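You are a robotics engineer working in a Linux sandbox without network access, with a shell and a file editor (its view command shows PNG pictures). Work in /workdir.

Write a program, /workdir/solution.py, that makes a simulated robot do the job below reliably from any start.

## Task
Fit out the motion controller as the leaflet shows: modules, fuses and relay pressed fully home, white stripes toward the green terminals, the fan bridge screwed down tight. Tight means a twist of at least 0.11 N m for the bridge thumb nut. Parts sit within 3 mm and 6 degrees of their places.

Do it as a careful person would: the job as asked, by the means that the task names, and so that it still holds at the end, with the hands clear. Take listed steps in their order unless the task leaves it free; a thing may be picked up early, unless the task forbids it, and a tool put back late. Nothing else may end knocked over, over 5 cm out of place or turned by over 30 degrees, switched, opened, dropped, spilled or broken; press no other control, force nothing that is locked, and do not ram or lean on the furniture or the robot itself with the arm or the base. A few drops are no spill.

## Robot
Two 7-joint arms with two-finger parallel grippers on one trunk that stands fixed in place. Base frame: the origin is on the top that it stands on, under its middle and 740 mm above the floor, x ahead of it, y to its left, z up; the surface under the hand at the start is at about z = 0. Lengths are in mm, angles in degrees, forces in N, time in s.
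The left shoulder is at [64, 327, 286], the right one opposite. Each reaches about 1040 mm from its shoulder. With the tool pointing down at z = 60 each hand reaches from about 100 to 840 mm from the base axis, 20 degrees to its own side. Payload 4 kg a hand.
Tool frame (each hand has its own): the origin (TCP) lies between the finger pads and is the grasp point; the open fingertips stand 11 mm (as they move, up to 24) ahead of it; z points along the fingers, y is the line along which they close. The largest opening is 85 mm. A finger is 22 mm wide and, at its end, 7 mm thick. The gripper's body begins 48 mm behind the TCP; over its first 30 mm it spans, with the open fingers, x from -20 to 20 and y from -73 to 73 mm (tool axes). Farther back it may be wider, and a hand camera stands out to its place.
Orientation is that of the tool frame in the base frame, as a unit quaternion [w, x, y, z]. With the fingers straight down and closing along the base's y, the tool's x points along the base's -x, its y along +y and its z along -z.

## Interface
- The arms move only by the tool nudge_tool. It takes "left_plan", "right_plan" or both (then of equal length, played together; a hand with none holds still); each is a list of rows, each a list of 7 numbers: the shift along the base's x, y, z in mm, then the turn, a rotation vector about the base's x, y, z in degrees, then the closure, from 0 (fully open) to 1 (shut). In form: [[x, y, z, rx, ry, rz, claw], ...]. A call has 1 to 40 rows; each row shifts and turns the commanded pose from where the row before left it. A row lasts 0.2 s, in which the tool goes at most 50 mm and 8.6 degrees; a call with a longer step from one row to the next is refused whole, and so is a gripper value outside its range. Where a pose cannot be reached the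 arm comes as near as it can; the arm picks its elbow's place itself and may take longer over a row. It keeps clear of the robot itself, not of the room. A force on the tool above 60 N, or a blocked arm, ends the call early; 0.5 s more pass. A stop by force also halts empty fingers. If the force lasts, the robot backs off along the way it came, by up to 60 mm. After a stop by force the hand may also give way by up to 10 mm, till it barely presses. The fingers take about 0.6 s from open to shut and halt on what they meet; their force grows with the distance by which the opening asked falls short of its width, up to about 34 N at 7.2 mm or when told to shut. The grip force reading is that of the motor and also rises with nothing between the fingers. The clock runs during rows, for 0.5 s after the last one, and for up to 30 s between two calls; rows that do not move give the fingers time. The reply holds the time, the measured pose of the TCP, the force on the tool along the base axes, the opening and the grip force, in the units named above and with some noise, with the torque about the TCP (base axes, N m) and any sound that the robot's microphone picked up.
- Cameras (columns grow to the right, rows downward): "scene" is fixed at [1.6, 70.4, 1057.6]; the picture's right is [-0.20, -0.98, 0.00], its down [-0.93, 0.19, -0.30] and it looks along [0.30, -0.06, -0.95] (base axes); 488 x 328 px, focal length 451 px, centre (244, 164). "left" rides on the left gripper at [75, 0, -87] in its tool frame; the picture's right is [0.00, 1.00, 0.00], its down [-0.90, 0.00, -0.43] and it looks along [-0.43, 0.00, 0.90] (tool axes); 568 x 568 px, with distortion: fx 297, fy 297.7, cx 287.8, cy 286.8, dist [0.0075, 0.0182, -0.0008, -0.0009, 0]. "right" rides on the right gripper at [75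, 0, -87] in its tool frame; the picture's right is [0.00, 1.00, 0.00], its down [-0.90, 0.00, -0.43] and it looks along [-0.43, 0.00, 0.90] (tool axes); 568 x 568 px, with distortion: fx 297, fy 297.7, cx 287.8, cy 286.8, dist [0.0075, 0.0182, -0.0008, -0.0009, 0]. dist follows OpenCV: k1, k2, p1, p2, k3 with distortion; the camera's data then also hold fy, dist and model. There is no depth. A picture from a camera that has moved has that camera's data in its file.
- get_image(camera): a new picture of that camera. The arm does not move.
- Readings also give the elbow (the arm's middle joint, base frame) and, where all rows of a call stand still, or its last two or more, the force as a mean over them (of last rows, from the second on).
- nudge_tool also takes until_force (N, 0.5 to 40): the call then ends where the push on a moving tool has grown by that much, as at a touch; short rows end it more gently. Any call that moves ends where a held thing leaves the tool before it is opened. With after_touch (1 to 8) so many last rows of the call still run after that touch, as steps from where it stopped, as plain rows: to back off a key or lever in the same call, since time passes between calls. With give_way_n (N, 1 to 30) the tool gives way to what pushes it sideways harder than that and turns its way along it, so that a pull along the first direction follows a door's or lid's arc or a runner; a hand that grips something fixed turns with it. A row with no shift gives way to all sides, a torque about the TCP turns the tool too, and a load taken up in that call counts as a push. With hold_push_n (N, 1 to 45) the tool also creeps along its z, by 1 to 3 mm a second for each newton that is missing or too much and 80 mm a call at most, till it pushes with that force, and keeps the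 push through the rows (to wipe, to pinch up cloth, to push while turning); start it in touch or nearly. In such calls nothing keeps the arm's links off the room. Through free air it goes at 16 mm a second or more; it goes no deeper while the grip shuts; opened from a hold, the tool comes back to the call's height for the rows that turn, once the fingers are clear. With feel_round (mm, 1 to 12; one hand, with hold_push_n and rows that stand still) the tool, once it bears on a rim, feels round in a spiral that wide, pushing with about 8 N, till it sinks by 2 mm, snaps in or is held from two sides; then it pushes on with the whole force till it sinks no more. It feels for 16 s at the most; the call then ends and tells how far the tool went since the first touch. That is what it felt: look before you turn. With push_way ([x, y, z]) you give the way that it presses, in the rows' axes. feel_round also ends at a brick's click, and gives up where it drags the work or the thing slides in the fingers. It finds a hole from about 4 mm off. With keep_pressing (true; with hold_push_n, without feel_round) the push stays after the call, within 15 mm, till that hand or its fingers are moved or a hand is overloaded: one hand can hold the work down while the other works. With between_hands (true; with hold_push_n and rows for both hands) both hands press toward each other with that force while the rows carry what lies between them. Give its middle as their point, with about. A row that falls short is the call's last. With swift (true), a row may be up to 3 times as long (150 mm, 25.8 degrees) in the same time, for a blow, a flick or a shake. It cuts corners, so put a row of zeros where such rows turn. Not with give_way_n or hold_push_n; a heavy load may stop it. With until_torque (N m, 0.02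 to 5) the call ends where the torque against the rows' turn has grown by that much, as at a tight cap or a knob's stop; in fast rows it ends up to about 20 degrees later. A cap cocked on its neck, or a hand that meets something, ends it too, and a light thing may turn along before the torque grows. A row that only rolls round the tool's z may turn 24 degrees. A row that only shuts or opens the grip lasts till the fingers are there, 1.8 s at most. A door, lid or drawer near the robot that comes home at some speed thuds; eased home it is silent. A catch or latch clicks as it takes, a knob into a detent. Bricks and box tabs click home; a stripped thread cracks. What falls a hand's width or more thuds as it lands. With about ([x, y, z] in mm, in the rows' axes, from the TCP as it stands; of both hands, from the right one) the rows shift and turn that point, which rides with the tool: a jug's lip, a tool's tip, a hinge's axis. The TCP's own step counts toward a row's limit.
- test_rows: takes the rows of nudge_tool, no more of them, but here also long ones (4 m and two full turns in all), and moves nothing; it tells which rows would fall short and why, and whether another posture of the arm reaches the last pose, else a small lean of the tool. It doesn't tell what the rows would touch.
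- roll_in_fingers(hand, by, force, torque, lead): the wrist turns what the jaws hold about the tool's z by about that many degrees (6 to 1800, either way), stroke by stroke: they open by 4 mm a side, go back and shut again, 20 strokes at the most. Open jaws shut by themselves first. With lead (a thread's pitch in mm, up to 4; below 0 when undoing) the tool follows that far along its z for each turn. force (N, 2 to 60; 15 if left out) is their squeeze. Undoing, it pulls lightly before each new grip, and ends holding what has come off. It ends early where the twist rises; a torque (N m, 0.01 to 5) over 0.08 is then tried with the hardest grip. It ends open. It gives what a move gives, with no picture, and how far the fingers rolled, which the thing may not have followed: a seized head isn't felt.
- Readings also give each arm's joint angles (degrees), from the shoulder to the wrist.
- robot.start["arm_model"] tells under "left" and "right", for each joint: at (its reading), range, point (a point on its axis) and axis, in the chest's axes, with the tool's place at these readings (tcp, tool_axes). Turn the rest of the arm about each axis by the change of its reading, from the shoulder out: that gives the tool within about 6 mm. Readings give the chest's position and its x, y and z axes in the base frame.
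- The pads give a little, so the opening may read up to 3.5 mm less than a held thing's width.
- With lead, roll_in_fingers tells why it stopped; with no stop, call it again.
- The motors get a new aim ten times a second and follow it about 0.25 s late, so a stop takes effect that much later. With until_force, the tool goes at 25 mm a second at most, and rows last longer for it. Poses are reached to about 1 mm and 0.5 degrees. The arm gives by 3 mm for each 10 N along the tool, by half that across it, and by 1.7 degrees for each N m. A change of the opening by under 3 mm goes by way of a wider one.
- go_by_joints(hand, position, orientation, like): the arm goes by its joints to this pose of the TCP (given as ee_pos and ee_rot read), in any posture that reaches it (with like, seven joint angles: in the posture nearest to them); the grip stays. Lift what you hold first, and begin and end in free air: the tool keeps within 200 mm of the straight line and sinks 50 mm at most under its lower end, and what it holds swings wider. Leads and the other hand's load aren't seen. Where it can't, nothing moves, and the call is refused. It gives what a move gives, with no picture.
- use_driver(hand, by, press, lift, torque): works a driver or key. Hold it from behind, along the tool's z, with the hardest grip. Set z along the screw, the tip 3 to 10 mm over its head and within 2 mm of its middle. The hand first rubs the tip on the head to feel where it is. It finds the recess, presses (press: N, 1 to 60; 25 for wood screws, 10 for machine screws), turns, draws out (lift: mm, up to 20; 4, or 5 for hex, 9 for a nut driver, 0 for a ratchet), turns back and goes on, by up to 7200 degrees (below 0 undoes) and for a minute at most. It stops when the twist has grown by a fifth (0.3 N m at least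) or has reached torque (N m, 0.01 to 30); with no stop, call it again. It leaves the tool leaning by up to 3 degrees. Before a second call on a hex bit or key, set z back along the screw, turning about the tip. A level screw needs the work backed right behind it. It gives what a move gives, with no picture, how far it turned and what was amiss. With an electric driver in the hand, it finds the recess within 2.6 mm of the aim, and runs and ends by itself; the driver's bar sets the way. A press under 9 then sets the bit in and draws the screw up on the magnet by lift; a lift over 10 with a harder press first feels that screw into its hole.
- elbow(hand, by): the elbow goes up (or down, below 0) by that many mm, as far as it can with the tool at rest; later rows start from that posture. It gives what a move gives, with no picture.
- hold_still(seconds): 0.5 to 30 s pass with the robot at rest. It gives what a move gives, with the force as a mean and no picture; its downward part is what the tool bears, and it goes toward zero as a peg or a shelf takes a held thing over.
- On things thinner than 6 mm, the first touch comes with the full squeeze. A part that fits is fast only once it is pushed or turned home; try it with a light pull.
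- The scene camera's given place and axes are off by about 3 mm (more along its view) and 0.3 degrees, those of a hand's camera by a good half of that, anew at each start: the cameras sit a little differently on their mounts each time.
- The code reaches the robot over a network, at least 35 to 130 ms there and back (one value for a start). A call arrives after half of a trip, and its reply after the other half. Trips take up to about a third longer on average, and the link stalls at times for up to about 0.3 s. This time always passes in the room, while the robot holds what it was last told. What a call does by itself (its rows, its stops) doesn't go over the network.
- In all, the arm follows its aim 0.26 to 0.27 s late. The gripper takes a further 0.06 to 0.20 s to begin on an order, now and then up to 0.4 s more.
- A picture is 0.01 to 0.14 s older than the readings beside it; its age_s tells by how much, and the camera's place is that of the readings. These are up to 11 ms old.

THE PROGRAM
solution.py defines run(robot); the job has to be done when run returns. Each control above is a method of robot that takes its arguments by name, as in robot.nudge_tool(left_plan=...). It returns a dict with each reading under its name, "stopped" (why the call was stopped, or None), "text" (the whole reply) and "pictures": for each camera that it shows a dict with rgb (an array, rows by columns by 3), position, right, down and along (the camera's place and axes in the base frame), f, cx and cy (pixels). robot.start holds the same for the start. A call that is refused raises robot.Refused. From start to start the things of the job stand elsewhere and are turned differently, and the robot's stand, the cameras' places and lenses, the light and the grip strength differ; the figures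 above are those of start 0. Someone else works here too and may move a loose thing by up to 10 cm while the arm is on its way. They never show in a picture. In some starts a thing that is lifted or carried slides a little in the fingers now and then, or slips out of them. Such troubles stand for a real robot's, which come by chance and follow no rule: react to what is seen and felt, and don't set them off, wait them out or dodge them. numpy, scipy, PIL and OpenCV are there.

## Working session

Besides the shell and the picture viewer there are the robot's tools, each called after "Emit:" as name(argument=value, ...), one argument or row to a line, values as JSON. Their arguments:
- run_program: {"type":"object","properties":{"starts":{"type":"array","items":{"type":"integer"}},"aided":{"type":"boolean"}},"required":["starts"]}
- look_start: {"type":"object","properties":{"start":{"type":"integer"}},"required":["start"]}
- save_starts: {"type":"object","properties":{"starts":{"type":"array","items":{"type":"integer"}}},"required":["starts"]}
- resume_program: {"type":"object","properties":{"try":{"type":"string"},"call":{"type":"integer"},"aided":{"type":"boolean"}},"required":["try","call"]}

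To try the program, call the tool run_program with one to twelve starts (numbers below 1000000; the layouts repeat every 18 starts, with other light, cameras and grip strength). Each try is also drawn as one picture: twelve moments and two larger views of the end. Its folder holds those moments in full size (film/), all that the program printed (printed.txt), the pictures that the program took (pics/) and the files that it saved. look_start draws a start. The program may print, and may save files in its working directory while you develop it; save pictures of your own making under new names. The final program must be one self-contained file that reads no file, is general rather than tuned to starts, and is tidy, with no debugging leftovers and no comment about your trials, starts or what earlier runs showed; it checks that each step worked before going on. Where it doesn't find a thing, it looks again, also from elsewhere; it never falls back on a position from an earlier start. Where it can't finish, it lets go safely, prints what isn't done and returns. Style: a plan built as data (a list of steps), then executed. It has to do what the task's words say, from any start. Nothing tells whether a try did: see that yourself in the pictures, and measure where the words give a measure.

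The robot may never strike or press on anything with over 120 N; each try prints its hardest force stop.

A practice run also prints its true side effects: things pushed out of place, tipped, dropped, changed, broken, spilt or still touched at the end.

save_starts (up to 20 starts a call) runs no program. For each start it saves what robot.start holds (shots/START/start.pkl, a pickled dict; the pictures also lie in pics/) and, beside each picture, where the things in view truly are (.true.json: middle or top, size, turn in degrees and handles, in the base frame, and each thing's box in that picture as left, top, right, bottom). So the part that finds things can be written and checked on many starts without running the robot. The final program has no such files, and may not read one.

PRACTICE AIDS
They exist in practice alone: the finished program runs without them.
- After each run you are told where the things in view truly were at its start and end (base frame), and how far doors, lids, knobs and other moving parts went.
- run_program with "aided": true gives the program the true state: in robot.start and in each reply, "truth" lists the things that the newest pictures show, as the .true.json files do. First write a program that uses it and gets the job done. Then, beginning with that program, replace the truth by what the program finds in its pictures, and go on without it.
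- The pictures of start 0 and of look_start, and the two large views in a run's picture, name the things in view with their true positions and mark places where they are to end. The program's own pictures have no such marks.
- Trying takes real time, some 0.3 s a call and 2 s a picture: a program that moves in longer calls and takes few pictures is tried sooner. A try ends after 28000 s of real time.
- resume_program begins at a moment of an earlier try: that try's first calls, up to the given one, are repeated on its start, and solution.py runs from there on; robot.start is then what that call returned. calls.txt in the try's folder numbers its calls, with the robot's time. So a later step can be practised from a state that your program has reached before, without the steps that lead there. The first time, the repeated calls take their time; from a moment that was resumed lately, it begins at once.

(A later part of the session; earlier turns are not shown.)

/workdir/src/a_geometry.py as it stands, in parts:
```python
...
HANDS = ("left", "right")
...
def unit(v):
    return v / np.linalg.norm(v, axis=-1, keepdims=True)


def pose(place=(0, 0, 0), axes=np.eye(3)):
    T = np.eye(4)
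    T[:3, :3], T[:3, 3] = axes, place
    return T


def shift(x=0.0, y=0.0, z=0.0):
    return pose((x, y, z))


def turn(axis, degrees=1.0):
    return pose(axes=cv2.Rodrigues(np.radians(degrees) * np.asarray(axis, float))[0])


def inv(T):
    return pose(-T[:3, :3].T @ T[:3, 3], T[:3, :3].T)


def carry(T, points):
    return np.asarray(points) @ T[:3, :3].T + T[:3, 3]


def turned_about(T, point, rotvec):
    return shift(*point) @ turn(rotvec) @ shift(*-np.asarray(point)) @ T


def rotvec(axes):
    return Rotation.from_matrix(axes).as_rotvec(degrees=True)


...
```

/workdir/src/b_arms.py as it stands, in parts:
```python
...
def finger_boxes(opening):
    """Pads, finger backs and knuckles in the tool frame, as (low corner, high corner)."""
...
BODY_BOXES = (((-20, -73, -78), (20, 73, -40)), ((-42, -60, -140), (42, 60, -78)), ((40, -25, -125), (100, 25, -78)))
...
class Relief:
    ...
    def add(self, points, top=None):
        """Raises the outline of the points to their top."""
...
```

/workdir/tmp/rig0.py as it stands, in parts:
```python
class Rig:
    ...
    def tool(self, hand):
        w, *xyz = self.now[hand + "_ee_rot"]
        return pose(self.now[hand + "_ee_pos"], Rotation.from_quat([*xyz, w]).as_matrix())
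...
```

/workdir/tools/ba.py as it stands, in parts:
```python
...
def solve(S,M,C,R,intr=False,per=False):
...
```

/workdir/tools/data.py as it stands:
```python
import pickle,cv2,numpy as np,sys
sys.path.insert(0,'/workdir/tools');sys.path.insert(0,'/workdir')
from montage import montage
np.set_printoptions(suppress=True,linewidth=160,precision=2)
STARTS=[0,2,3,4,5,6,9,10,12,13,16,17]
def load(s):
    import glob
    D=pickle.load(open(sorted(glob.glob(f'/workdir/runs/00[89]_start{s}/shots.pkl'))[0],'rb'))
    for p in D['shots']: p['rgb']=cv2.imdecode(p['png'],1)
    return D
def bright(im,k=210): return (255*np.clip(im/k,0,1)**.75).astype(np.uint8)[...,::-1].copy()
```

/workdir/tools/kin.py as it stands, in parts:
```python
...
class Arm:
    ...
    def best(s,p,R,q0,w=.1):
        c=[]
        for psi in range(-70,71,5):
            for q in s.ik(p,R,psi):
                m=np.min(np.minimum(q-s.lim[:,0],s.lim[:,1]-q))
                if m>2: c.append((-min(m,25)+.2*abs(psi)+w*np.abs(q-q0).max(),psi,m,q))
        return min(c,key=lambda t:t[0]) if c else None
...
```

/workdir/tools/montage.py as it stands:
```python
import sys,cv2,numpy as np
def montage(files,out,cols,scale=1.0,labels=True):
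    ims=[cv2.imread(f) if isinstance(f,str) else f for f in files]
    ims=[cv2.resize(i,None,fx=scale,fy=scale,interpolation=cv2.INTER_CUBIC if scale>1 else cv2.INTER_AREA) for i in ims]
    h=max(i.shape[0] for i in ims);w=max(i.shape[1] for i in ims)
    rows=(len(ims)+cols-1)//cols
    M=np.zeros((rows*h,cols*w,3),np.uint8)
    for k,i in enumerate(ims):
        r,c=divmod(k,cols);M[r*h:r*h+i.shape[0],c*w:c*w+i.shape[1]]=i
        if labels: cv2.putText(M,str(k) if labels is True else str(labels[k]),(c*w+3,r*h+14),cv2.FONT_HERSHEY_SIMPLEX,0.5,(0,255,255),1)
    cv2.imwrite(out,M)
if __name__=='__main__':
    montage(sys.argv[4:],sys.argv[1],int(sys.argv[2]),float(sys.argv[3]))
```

View /workdir/tmp/m.png

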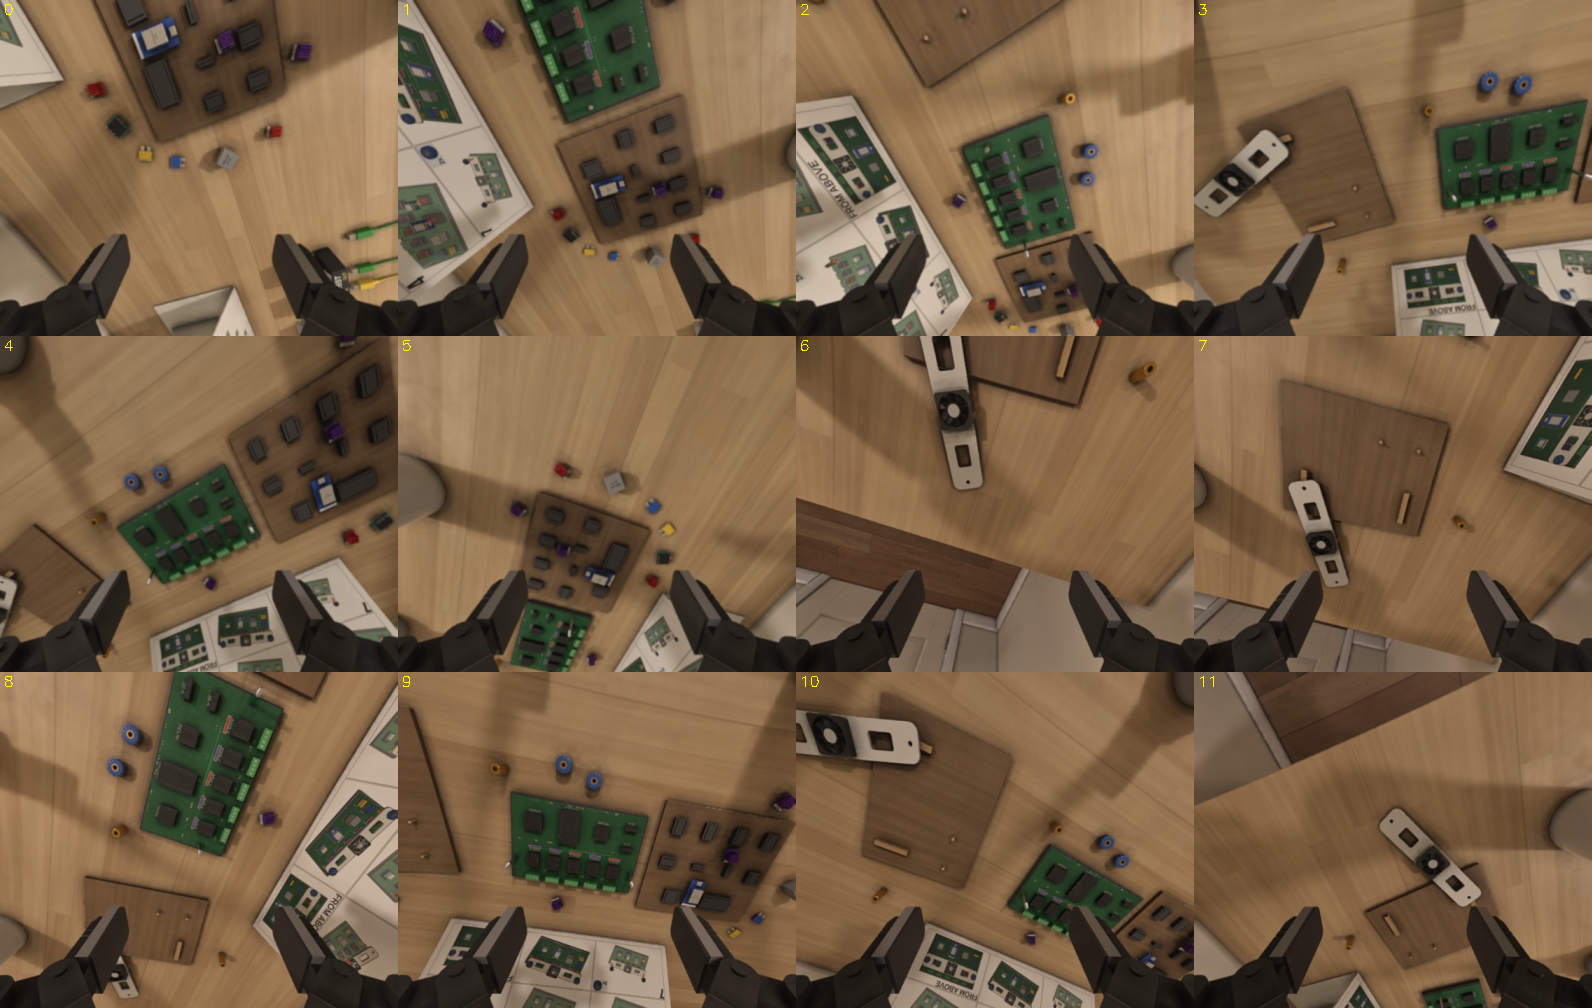

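```bash
cd /workdir; cat > src/c_shapes.py <<'E'


# ---------------------------------------------------------------- shapes

WOOD = np.array([0.70, 0.55, 0.39])

# Colour of a well lit face beside WOOD, spread of its hue and spread of its brightness (both logarithmic).
PAINTS = {
    "red": ((0.62, 0.10, 0.09), 0.30, 0.50), "purple": ((0.32, 0.13, 0.42), 0.22, 0.50),
    "blue": ((0.22, 0.36, 0.64), 0.18, 0.45), "navy": ((0.12, 0.26, 0.58), 0.22, 0.45),
    "teal": ((0.13, 0.44, 0.43), 0.22, 0.50), "yellow": ((0.88, 0.72, 0.20), 0.12, 0.35),
    "brass": ((0.62, 0.40, 0.13), 0.16, 0.50), "grey": ((0.55, 0.53, 0.49), 0.06, 0.35),
    "white": ((0.80, 0.77, 0.72), 0.07, 0.30), "metal": ((0.68, 0.63, 0.55), 0.11, 0.45),
    "black": ((0.17, 0.16, 0.14), 0.10, 0.45), "lime": ((0.36, 0.64, 0.33), 0.14, 0.45),
    "green": ((0.16, 0.33, 0.17), 0.14, 0.40), "print": ((0.42, 0.40, 0.37), 0.07, 0.35),
    "hole": ((0.22, 0.15, 0.08), 0.35, 0.80), "walnut": ((0.46, 0.32, 0.21), 0.06, 0.30),
    "wood": (WOOD, 0.06, 0.35),
}
PAINT_NAMES = list(PAINTS)
PAINT_COLOURS = np.array([paint[0] for paint in PAINTS.values()])


def block(paint, size_x, size_y, bottom, top, at=(0, 0)):
    return paint, np.array([(1, -1), (1, 1), (-1, 1), (-1, -1)]) * (size_x, size_y) / 2 + at, bottom, top


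def disc(paint, diameter, bottom, top, at=(0, 0), sides=16):
    around = (np.arange(sides) + 0.5) * 2 * np.pi / sides
    return paint, np.c_[np.cos(around), np.sin(around)] * diameter / (1 + np.cos(np.pi / sides)) + at, bottom, top


class Shape:
    """Convex solids (paint, outline, bottom, top), stacked along z."""

    def __init__(self, *solids):
        self.solids = solids
        corners, self.faces, normals, owners, shades = [], [], [], [], []
        for number, (paint, outline, bottom, top) in enumerate(solids):
            n, first = len(outline), len(corners)
            corners += [(*point, height) for height in (bottom, top) for point in outline]
            faces = [(first + n + np.arange(n), Z)]
            if top - bottom > 0.1:
                faces.append((first + np.arange(n), -Z))
                for i in range(n):
                    j = (i + 1) % n
                    faces.append((first + np.array([i, j, n + j, n + i]), unit(np.cross((*(outline[j] - outline[i]), 0), Z))))
            for face, normal in faces:
                self.faces.append(face)
                normals.append(normal)
                owners.append(number)
                shades.append((PAINT_NAMES.index(paint), bottom, top, *np.rint(normal * 1.4)))
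        self.corners, self.normals, self.owners = np.array(corners, float), np.array(normals), np.array(owners)
        self.offsets = np.sum(self.normals * self.corners[[face[0] for face in self.faces]], 1)
        shades, self.shades = np.unique(shades, axis=0, return_inverse=True)
        self.paints = shades[:, 0].astype(int)
        self.levels = np.array([solid[2:] for solid in solids], float)
        self.middles = np.array([solid[1].mean(0) for solid in solids])
        self.low, self.high = self.corners.min(0), self.corners.max(0)
        self.centre, self.radius = (self.low + self.high) / 2, np.linalg.norm(self.high - self.low) / 2

    def draw(self, eye, pixels, size):
        """Number of the face (from 1) seen at each pixel, given the eye and the corners' pixels."""
        apart = np.maximum(self.levels[:, 0] - eye[2], eye[2] - self.levels[:, 1])
        order = np.lexsort((-np.linalg.norm(self.middles - eye[:2], axis=1), -apart))
        facing = np.flatnonzero(self.normals @ eye > self.offsets)
        canvas, fixed = np.zeros(size, np.uint16), np.rint(np.clip(pixels, -2e4, 2e4) * 16).astype(np.int32)
        for face in facing[np.argsort(np.argsort(order)[self.owners[facing]], kind="stable")]:
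            cv2.fillConvexPoly(canvas, fixed[self.faces[face]], int(face) + 1, 8, 4)
        return canvas

    def nearness(self, eye, rays, faces):
        """Inverse depth of the given faces along the rays; 0 where there is no face."""
        height = self.offsets - self.normals @ eye
        planes = np.vstack([np.zeros(3), self.normals / np.minimum(height, -1e-3)[:, None]])
        limit = 1 / max(np.linalg.norm(eye - self.centre) - self.radius, 10)
        return np.clip(np.sum(planes[faces] * rays, -1), 0, 1.5 * limit).astype(np.float32)


def pin_rows(pitch, count):
    return [block("metal", 0.64, 0.64, 0, 6, (side * pitch / 2, 2.54 * (k - (count - 1) / 2)))
            for side in (-1, 1) for k in range(count)]


def module_shape(paint, size, pitch, pins, stripe, *top):
    return Shape(*pin_rows(pitch, pins), block("black", pitch + 2.5, 2.54 * pins, 6, 8.5), block(paint, *size, 8.5, 10.1),
                 block("white", size[0], stripe, 10.1, 10.2, (0, (size[1] - stripe) / 2)), *top)


def driver_shape(paint):
    fins = [block(paint, 13, 1.3, 13.5, 22.5, (0, 2.925 * k)) for k in range(-2, 3)]
    return module_shape(paint, (15.6, 20.8), 12.7, 8, 3.2, block(paint, 13, 13, 10.2, 13.5), *fins)


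def fuse_shape(paint):
    blades = [block("metal", 5.2, 0.8, 0, 6.5, (x, 0)) for x in (-4.65, 4.65)]
    return Shape(*blades, block(paint, 18.6, 5.4, 6.5, 17.5), block(paint, 19.1, 6.2, 17.5, 19.5))


RELAY = Shape(*[block("metal", 0.8, 6.3, 0, 7, (x, y)) for x in (-7, 7) for y in (-5.2, 5.2)], block("grey", 24, 24, 7, 30.4),
              block("print", 15, 3.4, 30.4, 30.45, (0, 2.6)), block("print", 10, 3.4, 30.4, 30.45, (0, -3)))
PROCESSOR = module_shape("navy", (26, 51), 22.86, 18, 3.2, block("metal", 17, 24, 10.2, 20, (0, 3)),
                         block("metal", 8, 6, 10.2, 13.4, (0, -22)))
RADIO = module_shape("teal", (23, 25), 20.32, 8, 3.2, block("metal", 16, 14, 10.2, 20))
SPACER = Shape(disc("brass", 12, 0, 30), disc("hole", 5.6, 30, 30.05))
NUT = Shape(disc("hole", 5.4, -0.1, -0.05), disc("brass", 9, -0.05, 0.1), disc("blue", 13, 0.1, 4), disc("blue", 22, 4, 16),
            disc("brass", 9, 16, 16.05), disc("hole", 5.4, 16.05, 16.1))

BOARD_TOP, SOCKET_TOP, STUD_TOP, STUD_X, STUD_Y = 11.6, 20.1, 58.0, 91.0, 28.0
AXES_X = (-64, -32, 0, 32, 64)
SOCKETS = {  # middle and size
    **{f"axis {k + 1}": ((x, 28), (18.4, 23.6)) for k, x in enumerate(AXES_X)},
    "15 A": ((-78, -14), (20, 6)), "20 A": ((-78, -46), (20, 6)), "relay": ((-36, -32), (20, 21)),
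    "processor": ((14, -32), (28.6, 49)), "radio": ((66, -32), (26, 23.6)),
}
TERMINALS = [Shape(block("lime", 22, 10, BOARD_TOP, 21.6, (x, 58)),
                   *[disc("white", 3.4, 21.6, 21.7, (x + 5.08 * k, 58), 8) for k in (-1.5, -0.5, 0.5, 1.5)]) for x in AXES_X]
COLOUR_BARS = [Shape(block("white", 18, 4, 11.5, 11.55, (x, 7)), block("purple", 16.8, 2.8, 11.55, BOARD_TOP, (x, 7))) for x in AXES_X]
SOCKET_SHAPES = {name: Shape(block("black", *size, BOARD_TOP, SOCKET_TOP, at)) for name, (at, size) in SOCKETS.items()}
BOARD = Shape(block("black", 204, 136, 0, 10), block("green", 200, 132, 10, BOARD_TOP),
              *[solid for shape in TERMINALS + list(SOCKET_SHAPES.values()) for solid in shape.solids])


def hand_shape(opening):
    boxes = finger_boxes(opening) + [BODY_BOXES[0]]
    return Shape(*[block("black", *np.subtract(high, low)[:2], low[2], high[2], np.add(low, high)[:2] / 2) for low, high in boxes])
E
cat > src/d_vision.py <<'E'


# ---------------------------------------------------------------- pictures

MOUNT = pose((75, 0, -87), np.c_[Y, unit(np.array([-0.9026, 0, -0.4305])), unit(np.array([-0.4305, 0, 0.9026]))])


class Camera:
    """A hand's camera: its lens, its place on the tool, its colour cast and its blur."""

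    def __init__(self, picture):
        self.focal, self.middle = np.array([picture["f"], picture.get("fy", picture["f"])]), np.array([picture["cx"], picture["cy"]])
        self.distortion = np.array(picture.get("dist", np.zeros(5)), float)
        self.size = picture["rgb"].shape[:2]
        matrix = np.array([[self.focal[0], 0, self.middle[0]], [0, self.focal[1], self.middle[1]], [0, 0, 1]])
        grid = np.indices(self.size)[::-1].reshape(2, -1).T.astype(np.float32)
        flat = cv2.undistortPoints(grid[:, None], matrix, self.distortion).reshape(*self.size, 2)
        self.rays = np.dstack([flat, np.ones(self.size, np.float32)])
        self.mount, self.gain, self.blur = MOUNT.copy(), np.full(3, 1 / 255), 0.8

    def balance(self, pictures):
        """Sets the gain so that the commonest colour, the table's, comes out as WOOD."""
        pixels = np.vstack([rgb[:self.size[0] // 2:4, ::4].reshape(-1, 3) for rgb in pictures]) + 1.0
        pixels = pixels[(pixels[:, 0] > 1.1 * pixels[:, 2]) & (pixels[:, 0] > pixels[:, 1]) & (pixels[:, 1] > 40)]
        pixels = pixels[pixels[:, 1] > np.percentile(pixels[:, 1], 40)]
        self.gain = WOOD / np.median(pixels, 0)

    def project(self, points):
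        flat = points[..., :2] / np.maximum(points[..., 2:], 1)
        x, y = np.clip(flat[..., 0], -2, 2), np.clip(flat[..., 1], -2, 2)
        k1, k2, p1, p2, k3 = self.distortion.tolist()
        r2 = np.minimum(x * x + y * y, 2)
        radial = 1 + r2 * (k1 + r2 * (k2 + r2 * k3))
        bend = np.stack([2 * p1 * x * y + p2 * (r2 + 2 * x * x), p1 * (r2 + 2 * y * y) + 2 * p2 * x * y], -1)
        return (flat * radial[..., None] + bend) * self.focal.astype(flat.dtype) + self.middle.astype(flat.dtype)


class View:
    """A picture with the tool's pose, and the hands (tool pose, opening) that may hide things in it."""

    def __init__(self, camera, rgb, tool, hands):
        self.camera, self.rgb, self.tool = camera, rgb, tool
        self.hidden = np.zeros(camera.size, np.float32)
        for T, opening in hands:
            shape = hand_shape(opening)
            faces, nearness = self.draw(shape, T, (0, 0, *camera.size[::-1]), 1)
            self.hidden = np.maximum(self.hidden, nearness)
        self.hidden = cv2.dilate(self.hidden, np.ones((3, 3), np.uint8)).astype(np.float16)

    @property
    def eye(self):
        return self.tool @ self.camera.mount

    def project(self, points):
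        return self.camera.project(carry(inv(self.eye), points))

    def sees(self, points, border=0):
        points = carry(inv(self.eye), points)
        pixels = np.rint(self.camera.project(points)).astype(int)
        inside = np.clip(pixels, border, np.array(self.camera.size[::-1]) - 1 - border)
        free = self.hidden[inside[..., 1], inside[..., 0]] * points[..., 2] < 1
        return (inside == pixels).all(-1) & (points[..., 2] > 20) & free

    def window(self, points, margin):
        """Left, top, right and bottom of the part of the picture round the points, or None."""
        pixels = self.project(points)
        low = np.maximum(np.floor(pixels.min(0)) - margin, 0).astype(int)
        high = np.minimum(np.ceil(pixels.max(0)) + margin + 1, self.camera.size[::-1]).astype(int)
        ahead = carry(inv(self.eye), points)[:, 2].min() > 20
        return (*low, *high) if ahead and np.all(high - low > margin + 4) else None

    def crop(self, window):
        return (cut(self.rgb, window) * self.camera.gain).astype(np.float32)

    def draw(self, shape, T, window, fine):
        """Faces of a shape, drawn so many times finer than the pixels, and their nearness at the pixels."""
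        local = inv(T) @ self.eye
        points = carry(inv(local), shape.corners)
        size = ((window[3] - window[1]) * fine, (window[2] - window[0]) * fine)
        if points[:, 2].min() < 1:
            return np.zeros(size, np.uint16), np.zeros((size[0] // fine, size[1] // fine), np.float32)
        faces = shape.draw(local[:3, 3], (self.camera.project(points) - window[:2] + 0.5) * fine - 0.5, size)
        rays = cut(self.camera.rays, window) @ local[:3, :3].T
        return faces, shape.nearness(local[:3, 3], rays, faces[fine // 2::fine, fine // 2::fine])


def cut(image, window):
    return image[window[1]:window[3], window[0]:window[2]]


def smooth(image, sigma):
    return cv2.GaussianBlur(image, (0, 0), sigma).reshape(image.shape) if sigma > 0.05 else image


def fill_in(image, known):
    """The image with its unknown pixels filled from the known ones round them."""
    both = np.dstack([image * known[..., None], known]).astype(np.float32)
    both = smooth(both, 1.2) + 1e-2 * smooth(both, 3) + 1e-4 * cv2.blur(both, (31, 31)) + 1e-7 * both.mean((0, 1))
    return both[..., :3] / (both[..., 3:] + 1e-12)


class Sketch:
    """A shape drawn over a picture, its faces coloured as the picture has them."""

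    def __init__(self, view, shape, T, soften=0.5, window=None):
        sigma = np.hypot(view.camera.blur, soften)
        self.view, self.shape, self.T = view, shape, T
        self.window = window or view.window(carry(T, shape.corners), int(3 * sigma) + 4)
        if self.window is None:
            return
        rows, cols = self.window[3] - self.window[1], self.window[2] - self.window[0]
        fine = 4 if rows * cols < 12000 else 2
        faces, nearness = view.draw(shape, T, self.window, fine)
        shades = np.append(0, shape.shades + 1)[faces]
        count = len(shape.paints) + 1
        pixel = (np.arange(rows * fine) // fine * cols)[:, None] + np.arange(cols * fine) // fine
        cover = np.bincount((pixel * count + shades).ravel(), minlength=rows * cols * count).reshape(rows, cols, count)
        used = np.flatnonzero(cover[..., 1:].any((0, 1)))
        if not len(used):
            self.window = None
            return
        self.cover, self.paints = smooth(cover[..., used + 1].astype(np.float32) / fine ** 2, sigma), shape.paints[used]
        self.inside = self.cover.sum(2)
        reach = np.ones((2 * int(1.5 * sigma) + 3,) * 2, np.uint8)
        self.nearness = np.where(nearness > 0, cv2.dilate(nearness, np.ones((3, 3), np.uint8)), cv2.dilate(nearness, reach))
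        behind = np.where(self.nearness > 0, self.nearness, nearness.max())
        self.free = (cut(view.hidden, self.window) < behind).astype(np.float32)
        if not self.free.all():
            self.free = cv2.erode(self.free, np.ones((2 * int(sigma) + 1,) * 2, np.uint8))
        self.image = smooth(view.crop(self.window), soften)

    def colour(self, behind=None, strict=False):
        """Colours the faces; strict keeps them to their paints. Returns how each pixel differs."""
        if behind is None:
            behind = fill_in(self.image, (self.inside < 0.03) * self.free)
        rest = (1 - self.inside)[..., None] * behind
        A = (self.cover * self.free[..., None]).reshape(-1, len(self.paints))
        paints = PAINT_COLOURS[self.paints]
        colours = np.linalg.solve(A.T @ A + 0.3 * np.eye(len(paints)), A.T @ (self.image - rest).reshape(-1, 3) + 0.25 * paints)
        if strict:
            light = np.clip(np.sum(colours * paints, 1) / np.sum(paints ** 2, 1), 0.35, 1.5)
            light = np.maximum(light, np.where(self.paints == PAINT_NAMES.index("white"), 0.5, 0))[:, None]
            colours = light * paints + np.clip(colours - light * paints, -0.04, 0.04)
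        self.colours = colours
        self.drawn = (self.cover @ colours.astype(np.float32) + rest).astype(np.float32)
        return self.image - self.drawn

    def equations(self, about, strict=False):
        """Normal equations for a small shift (mm) and turn (degrees) of the shape about a point."""
        error = self.colour(strict=strict)
        use = (self.nearness > 0) & (self.free > 0)
        if use.sum() < 20:
            return np.zeros((6, 6)), np.zeros(6)
        slope = [cv2.Sobel(self.drawn, -1, *d, ksize=3, scale=f / 8)[use] for d, f in zip(((1, 0), (0, 1)), self.view.camera.focal)]
        rays, near, eye, error = cut(self.view.camera.rays, self.window)[use], self.nearness[use][:, None], self.view.eye, error[use]
        arm = carry(eye, rays / near) - about
        J = 0
        for axis in (0, 1):
            push = (eye[:3, axis] - rays[:, axis:axis + 1] * eye[:3, 2]) * near
            J = J - slope[axis][:, :, None] * np.c_[push, np.cross(arm, push) * np.radians(1)][:, None]
        size = np.sum(error ** 2, 1)
        noise = max(np.median(size), 0.02 ** 2)
        weight = 1 / (noise + size / 3) / 30
        weighted = (J * weight[:, None, None]).reshape(-1, 6)
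        return weighted.T @ J.reshape(-1, 6), weighted.T @ error.ravel()


def nudged(T, about, step):
    return shift(*step[:3]) @ turned_about(T, about, step[3:])


def offset_from(T, reference, about):
    """The shift and turn about a point that take the reference to T."""
    change = T @ inv(reference)
    return np.r_[carry(change, about) - about, rotvec(change[:3, :3])]


LOOSE = (10, 10, 10, 20, 20, 20)
FLAT = (10, 10, 0.001, 0.001, 0.001, 20)


def refine(views, shapes, T, spread=LOOSE, frame=np.eye(4), softens=(2, 2, 1.2, 1.2, 0.6, 0.6, 0.6), strict=False):
    """Fits the shapes' common pose to the views. Spread is the doubt about T along and about the frame's axes."""
    start, axes = T, np.kron(np.eye(2), frame[:3, :3])
    prior = axes @ np.diag(np.asarray(spread, float) ** -2) @ axes.T
    centre = np.mean([shape.centre for shape in shapes], 0)
    for soften in softens:
        about = carry(T, centre)
        H, g = prior.copy(), -prior @ offset_from(T, start, carry(start, centre))
        for view, shape in itertools.product(views, shapes):
            sketch = Sketch(view, shape, T, soften)
            if sketch.window:
                more = sketch.equations(about, strict)
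                H, g = H + more[0], g + more[1]
        step = np.linalg.solve(H, g)
        T = nudged(T, about, 1.2 * step / max(1, np.linalg.norm(step / (3, 3, 3, 10, 10, 10))))
    return T


def skew(v):
    return np.cross(np.eye(3), v)


def calibrate(views, shapes, T, softens=(3, 3, 2, 2, 1.2, 1.2, 0.6, 0.6, 0.6)):
    """Fits the board's pose on the table together with the mounts of the cameras that took the views."""
    cameras = list(dict.fromkeys(view.camera for view in views))
    spread = np.r_[(20, 20, 0.3, 0.01, 0.01, 20), np.tile((2, 2, 2, 0.4, 0.4, 0.4), len(cameras))]
    for soften in softens:
        about = T[:3, 3]
        offsets = [offset_from(camera.mount, MOUNT, MOUNT[:3, 3]) for camera in cameras]
        H = np.diag(spread ** -2.0)
        g = -H @ np.concatenate([(0, 0, T[2, 3], 0, 0, 0), *offsets])
        for view in views:
            link, axes, k = np.zeros((6, len(spread))), view.tool[:3, :3], 6 + 6 * cameras.index(view.camera)
            link[:, :6] = np.eye(6)
            link[:, k:k + 6] = -np.block([[axes, -np.radians(1) * skew(about - view.eye[:3, 3]) @ axes], [np.zeros((3, 3)), axes]])
            A, b = np.zeros((6, 6)), np.zeros(6)
            for sketch in (Sketch(view, shape, T, soften) for shape in shapes):
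                if sketch.window:
                    more = sketch.equations(about)
                    A, b = A + more[0], b + more[1]
            doubt = np.linalg.inv(np.eye(6) + A @ np.diag(np.square((0.1, 0.1, 0.1, 0.04, 0.04, 0.04))))
            H, g = H + link.T @ doubt @ A @ link, g + link.T @ doubt @ b
        step = np.linalg.solve(H, g)
        T = nudged(T, about, step[:6] * (1, 1, 1, 0, 0, 1))
        for k, camera in enumerate(cameras):
            camera.mount = nudged(camera.mount, camera.mount[:3, 3], step[6 + 6 * k:12 + 6 * k])
    return T


def judge_blur(views, shapes, T):
    """Sets each camera's blur to the one with which the shapes match best."""
    for camera in dict.fromkeys(view.camera for view in views):
        errors = {}
        for camera.blur in (0.4, 0.7, 1.0, 1.4, 1.9):
            sketches = [Sketch(view, shape, T, window=view.window(carry(T, shape.corners), 8))
                        for view in views if view.camera is camera for shape in shapes]
            errors[camera.blur] = sum(np.sum(np.abs(s.colour(strict=True)).sum(2) * s.free) for s in sketches if s.window)
        camera.blur = min(errors, key=errors.get)
E
cat > tools/build.sh <<'E'
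#!/bin/bash
cd /workdir; cat src/[a-z]_*.py > lib.py
E
chmod +x tools/build.sh; tools/build.sh
cat >> tools/data.py <<'E'
from lib import *
def views(D):
    cams={h:Camera([p for p in D['shots'] if p['hand']==h][0]) for h in HANDS}
    for h in HANDS: cams[h].balance([p['rgb'] for p in D['shots'] if p['hand']==h and p['tag']=='survey'])
    V=[]
    for p in D['shots']:
        v=View(cams[p['hand']],p['rgb'],p['tool'],[(p['tool'],p['width'])]);v.tag=p['tag'];v.hand=p['hand'];V.append(v)
    return cams,V
def true_pose(t,shape): return shift(*t['centre'])@turn(Z,t['yaw'])@shift(*-shape.centre)
def show(v,shape,T,size=130,soften=0.01):
    s=Sketch(v,shape,T,soften)
    if not s.window: return np.zeros((2*size,size,3),np.uint8)
    s.colour();k=size/max(s.image.shape[:2]);out=np.zeros((2*size,size,3),np.uint8)
    for i,im in enumerate((s.image,s.drawn*(0.4+.6*s.free[...,None]))):
        im=cv2.resize(bright(im*255,230),None,fx=k,fy=k,interpolation=cv2.INTER_CUBIC)[:size,:size];out[i*size:i*size+im.shape[0],:im.shape[1]]=im
    return out
E
cat > tmp/t1.py <<'E'
import sys,time;sys.path.insert(0,'tools')
from data import *
cal={};off=[]
for s in STARTS:
    D=load(s);cams,V=views(D);t=D['truth'][0];T=true_pose(t,BOARD);T[2,3]=0
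    Vb=[v for v in V if v.tag=='board'];t0=time.time()
    marks=TERMINALS+COLOUR_BARS+list(SOCKET_SHAPES.values())
    T=calibrate(Vb,marks,T);t1=time.time();judge_blur(Vb,TERMINALS[::2],T);T=calibrate(Vb,marks,T,(.6,.6))
    print(s,len(Vb),T[:3,3]-t['centre']+[0,0,29],*[(offset_from(c.mount,MOUNT,MOUNT[:3,3]),c.blur) for c in cams.values()],round(t1-t0,1),round(time.time()-t1,1))
    cal[s]=(T,{h:(c.mount,c.blur) for h,c in cams.items()})
    off.append([(inv(T)@refine(Vb,[m],T,(1,1,1,.001,.001,.001),softens=(1,.6,.6,.6)))[:3,3] for m in marks])
print(np.c_[np.median(off,0),np.std(off,0)])
pickle.dump(cal,open('tmp/cal.pkl','wb'))
E
OMP_NUM_THREADS=1 python3 tmp/t1.py
```

```text
0 8 [-0.1   0.02 -0.33] (array([ 1.01, -0.63, -3.69, -0.06,  0.02,  0.16]), 0.4) (array([ 1.53,  1.82, -1.95, -0.31, -0.24,  0.23]), 0.4) 5.8 1.5
2 8 [-0.12  0.02 -0.14] (array([-0.4 ,  0.22,  1.53,  0.05,  0.11, -0.19]), 0.4) (array([ 0.41, -1.41,  1.1 , -0.16, -0.12, -0.02]), 0.7) 6.3 1.5
3 8 [-0.16 -0.46  0.16] (array([-1.04,  1.77,  2.23, -0.16,  0.06,  0.16]), 0.4) (array([-1.72,  1.24,  0.82, -0.09,  0.05,  0.02]), 0.4) 8.0 2.3
4 8 [-0.2  -0.01 -0.22] (array([ 0.81,  0.4 , -0.17,  0.03, -0.28,  0.27]), 0.7) (array([ 0.2 ,  0.44, -0.14,  0.15,  0.02,  0.4 ]), 0.4) 7.9 1.8
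5 8 [-0.16  0.1  -0.17] (array([ 0.89,  0.53, -2.46, -0.11,  0.04, -0.19]), 0.7) (array([-0.48, -0.06,  3.45,  0.02,  0.15, -0.07]), 0.7) 7.2 2.0
6 8 [-0.11  0.36  0.13] (array([ 0.33,  0.2 , -4.33, -0.03,  0.01, -0.28]), 0.7) (array([-0.05, -0.78,  2.21, -0.04, -0.05,  0.13]), 0.7) 6.9 1.7
9 8 [0.15 0.28 0.06] (array([ 0.95,  0.04, -0.53, -0.05,  0.15,  0.31]), 0.4) (array([-0.57,  0.7 , -1.17,  0.08,  0.01,  0.2 ]), 0.7) 7.2 1.5
10 8 [-0.11 -0.08  0.01] (array([-0.21,  0.69,  2.26, -0.26,  0.06, -0.03]), 0.4) (array([-0.68, -1.17, -3.66,  0.05, -0.05,  0.18]), 0.4) 7.3 1.7
12 8 [-0.19 -0.06 -0.02] (array([ 0.75,  0.13, -0.64,  0.12,  0.01,  0.13]), 0.4) (array([-1.03,  0.82, -0.03,  0.08, -0.02,  0.15]), 1.0) 6.4 1.4
13 8 [-0.39 -0.34 -0.11] (array([ 2.05, -0.05, -1.09, -0.08, -0.08, -0.12]), 0.7) (array([0.89, 0.93, 0.68, 0.1 , 0.01, 0.02]), 0.4) 6.4 1.6
16 8 [-0.05  0.15  0.01] (array([-1.53, -0.91, -0.5 , -0.11,  0.21, -0.02]), 0.4) (array([ 1.23,  0.56, -0.77,  0.1 , -0.02, -0.2 ]), 0.4) 6.7 1.7
17 8 [0.09 0.32 0.  ] (array([-2.47, -0.83, -0.53,  0.15,  0.08, -0.15]), 0.4) (array([-0.72,  0.37, -0.91, -0.03,  0.03, -0.02]), 0.7) 6.0 1.4
[[ 0.08 -0.02  0.23  0.06  0.05  0.2 ]
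 [ 0.05 -0.04  0.23  0.03  0.04  0.17]
 [ 0.   -0.05  0.24  0.04  0.03  0.11]
 [-0.04 -0.05  0.21  0.05  0.04  0.12]
 [-0.06 -0.02  0.23  0.05  0.05  0.15]
 [ 0.06  1.32  0.85  0.08  0.07  0.13]
 [ 0.07  1.32  0.87  0.08  0.06  0.15]
 [ 0.01  1.31  0.85  0.05  0.04  0.12]
 [ 0.09  1.26  0.82  0.05  0.04  0.12]
 [-0.08  1.27  0.77  0.07  0.05  0.16]
 [ 0.13 -0.13  0.06  0.06  0.1   0.09]
 [ 0.04 -0.13  0.01  0.05  0.11  0.15]
 [ 0.03 -0.15 -0.05  0.06  0.11  0.23]
 [-0.   -0.16  0.03  0.05  0.08  0.13]
 [-0.09 -0.13  0.01  0.08  0.05  0.1 ]
 [-0.16 -0.05  0.09  0.09  0.06  0.21]
 [-0.15  0.02  0.09  0.11  0.09  0.33]
 [-0.04 -0.04 -0.3   0.11  0.06  0.22]
 [ 0.05 -0.06 -0.23  0.05  0.09  0.29]
 [ 0.01  0.02 -0.05  0.08  0.06  0.21]]
```

```bash
cd /workdir; cat >> tools/data.py <<'E'
def fit_params(make,p,samples,free=(1,1,1,0,0,1),iters=4,h=0.25,sig=1.0):
    """samples: list of [views,T]; make(**p)->Shape or list; joint GN with poses eliminated"""
    p=dict(p);names=list(p);p0=np.array([p[n] for n in names],float);x=p0.copy()
    def mk(x):
        s=make(**dict(zip(names,x)));return s if isinstance(s,list) else [s]
    for it in range(iters):
        base=mk(x);n=len(x);var=[(mk(x+h*e),mk(x-h*e)) for e in np.eye(n)]
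        H=np.eye(n)/sig**2;g=-(x-p0)/sig**2;back=[]
        for smp in samples:
            Vs,T=smp[:2];fr=np.flatnonzero(smp[2] if len(smp)>2 else free);m=len(fr);A=np.zeros((n+m,n+m));b=np.zeros(n+m);about=carry(T,base[0].centre)
            for v in Vs:
              for k,sh in enumerate(base):
                s=Sketch(v,sh,T,.5)
                if not s.window: continue
                bg=fill_in(s.image,(s.inside<.03)*s.free)
                def res(shape,T):
                    q=Sketch(v,shape,T,.5,s.window)
                    return (q.colour(bg)*s.free[...,None]).reshape(-1,3) if q.window else 0
                r=res(sh,T);J=[(res(c[k],T)-res(a[k],T))/(2*h) for a,c in var]
                for j in fr:
                    e=np.eye(6)[j]*(h if j<3 else 1.0);J.append((res(sh,nudged(T,about,-e))-res(sh,nudged(T,about,e)))/(2*e.sum()))
                size=(r**2).sum(1);w=(s.inside.ravel()>.01)/(max(np.median(size[s.inside.ravel()>.01]),4e-4)+size/3)/30
                J=np.array(J).reshape(n+m,-1);W=np.repeat(w,3);A+=(J*W)@J.T;b+=(J*W)@r.ravel()
            P=np.linalg.inv(A[n:,n:]+np.eye(m)*.1);H+=A[:n,:n]-A[:n,n:]@P@A[n:,:n];g+=b[:n]-A[:n,n:]@P@b[n:];back.append((P,A[n:,:n],b[n:],fr,about))
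        dx=np.clip(np.linalg.solve(H,g)*1.2,-1,1);x+=dx
        for smp,(P,B,b,fr,about) in zip(samples,back):
            st=np.zeros(6);st[fr]=np.clip(P@(b-B@dx),-2,2);smp[1]=nudged(smp[1],about,st)
    print({k:round(float(v),2) for k,v in zip(names,x)},'last',np.abs(dx).max().round(2))
    return dict(zip(names,x))
_c={}
def calibrated(s):
    if s not in _c:
        D=load(s);cams,V=views(D);T,c=pickle.load(open('/workdir/tmp/cal.pkl','rb'))[s]
        for h in HANDS: cams[h].mount,cams[h].blur=c[h]
        truth=D['truth']
        _c[s]=(truth,V,T)
    return _c[s]
E
sed -i 's/(x, 7))/(x, 8.4))/g' src/c_shapes.py; tools/build.sh; OMP_NUM_THREADS=1 python3 tmp/t1.py | tail -20 | awk 'NR==3||NR==8||NR==13||NR>15'
cat > tmp/t2.py <<'E'
import sys,time;sys.path.insert(0,'tools')
from data import *
S=[]
for s in (0,4,10,3):
    truth,V,T=calibrated(s);S.append([[v for v in V if v.tag=='board'],T])
no=(0,0,0,0,0,0)
fit_params(lambda w,d,z,y,D,p,sy:Shape(block("lime",w,d,BOARD_TOP,z,(0,y)),*[disc("white",D,z,z+.1,(p*k,sy),8) for k in(-1.5,-.5,.5,1.5)]),dict(w=22,d=10,z=21.6,y=58,D=3.4,p=5.08,sy=58),S,no)
fit_params(lambda w,d,w2,d2,z,y:Shape(block("white",w,d,z-.1,z-.05,(0,y)),block("purple",w2,d2,z-.05,z,(0,y))),dict(w=18,d=4,w2=16.8,d2=2.8,z=11.6,y=8.4),S,no,h=.15)
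for n in('axis 3','15 A','20 A','relay','processor','radio'):
    (x,y),(w,d)=SOCKETS[n];print(n,end=' ')
    fit_params(lambda w,d,x,y,z:Shape(block("black",w,d,BOARD_TOP,z,(x,y))),dict(w=w,d=d,x=x,y=y,z=20.1),S,no)
fit_params(lambda w,d,z,W,D,Z:Shape(block("black",W,D,0,Z),block("green",w,d,Z,z)),dict(w=200,d=132,z=11.6,W=204,D=136,Z=10),[[s[0][::3],s[1]] for s in S],no,h=.4,iters=3)
ims=[]
for s in S[:2]:
  for v in s[0][:6]:
    for x in (-91,91): ims.append(show(v,Shape(disc('metal',5,45,58,(x,28))),s[1],110)[:110])
montage(ims,'tmp/m.png',12,1,False)
E
OMP_NUM_THREADS=1 python3 tmp/t2.py
```

```text
 [ 0.01 -0.02  0.11  0.04  0.03  0.09]
 [ 0.01 -0.06  0.75  0.04  0.03  0.1 ]
 [ 0.03 -0.13 -0.14  0.06  0.1   0.26]
 [-0.15 -0.01 -0.    0.1   0.07  0.24]
 [-0.16  0.04 -0.02  0.12  0.11  0.35]
 [-0.04 -0.01 -0.42  0.11  0.07  0.24]
 [ 0.05 -0.05 -0.32  0.06  0.1   0.31]
 [ 0.03  0.07 -0.11  0.09  0.06  0.22]]
{'w': 21.91, 'd': 10.01, 'z': 21.66, 'y': 57.97, 'D': 3.44, 'p': 5.01, 'sy': 58.1} last 0.0
{'w': 18.32, 'd': 3.73, 'w2': 16.59, 'd2': 2.18, 'z': 12.25, 'y': 8.3} last 0.06
axis 3 {'w': 18.6, 'd': 23.9, 'x': 0.02, 'y': 27.9, 'z': 20.19} last 0.04
15 A {'w': 19.47, 'd': 6.05, 'x': -78.0, 'y': -13.99, 'z': 20.12} last 0.02
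20 A {'w': 19.48, 'd': 5.85, 'x': -77.99, 'y': -45.85, 'z': 20.12} last 0.02
relay {'w': 19.87, 'd': 21.07, 'x': -35.98, 'y': -31.9, 'z': 19.99} last 0.01
processor {'w': 28.64, 'd': 48.67, 'x': 14.03, 'y': -31.83, 'z': 19.98} last 0.03
radio {'w': 25.77, 'd': 23.5, 'x': 65.91, 'y': -31.84, 'z': 19.99} last 0.02
{'w': 199.64, 'd': 131.19, 'z': 10.93, 'W': 202.91, 'D': 133.97, 'Z': 9.01} last 0.43
```

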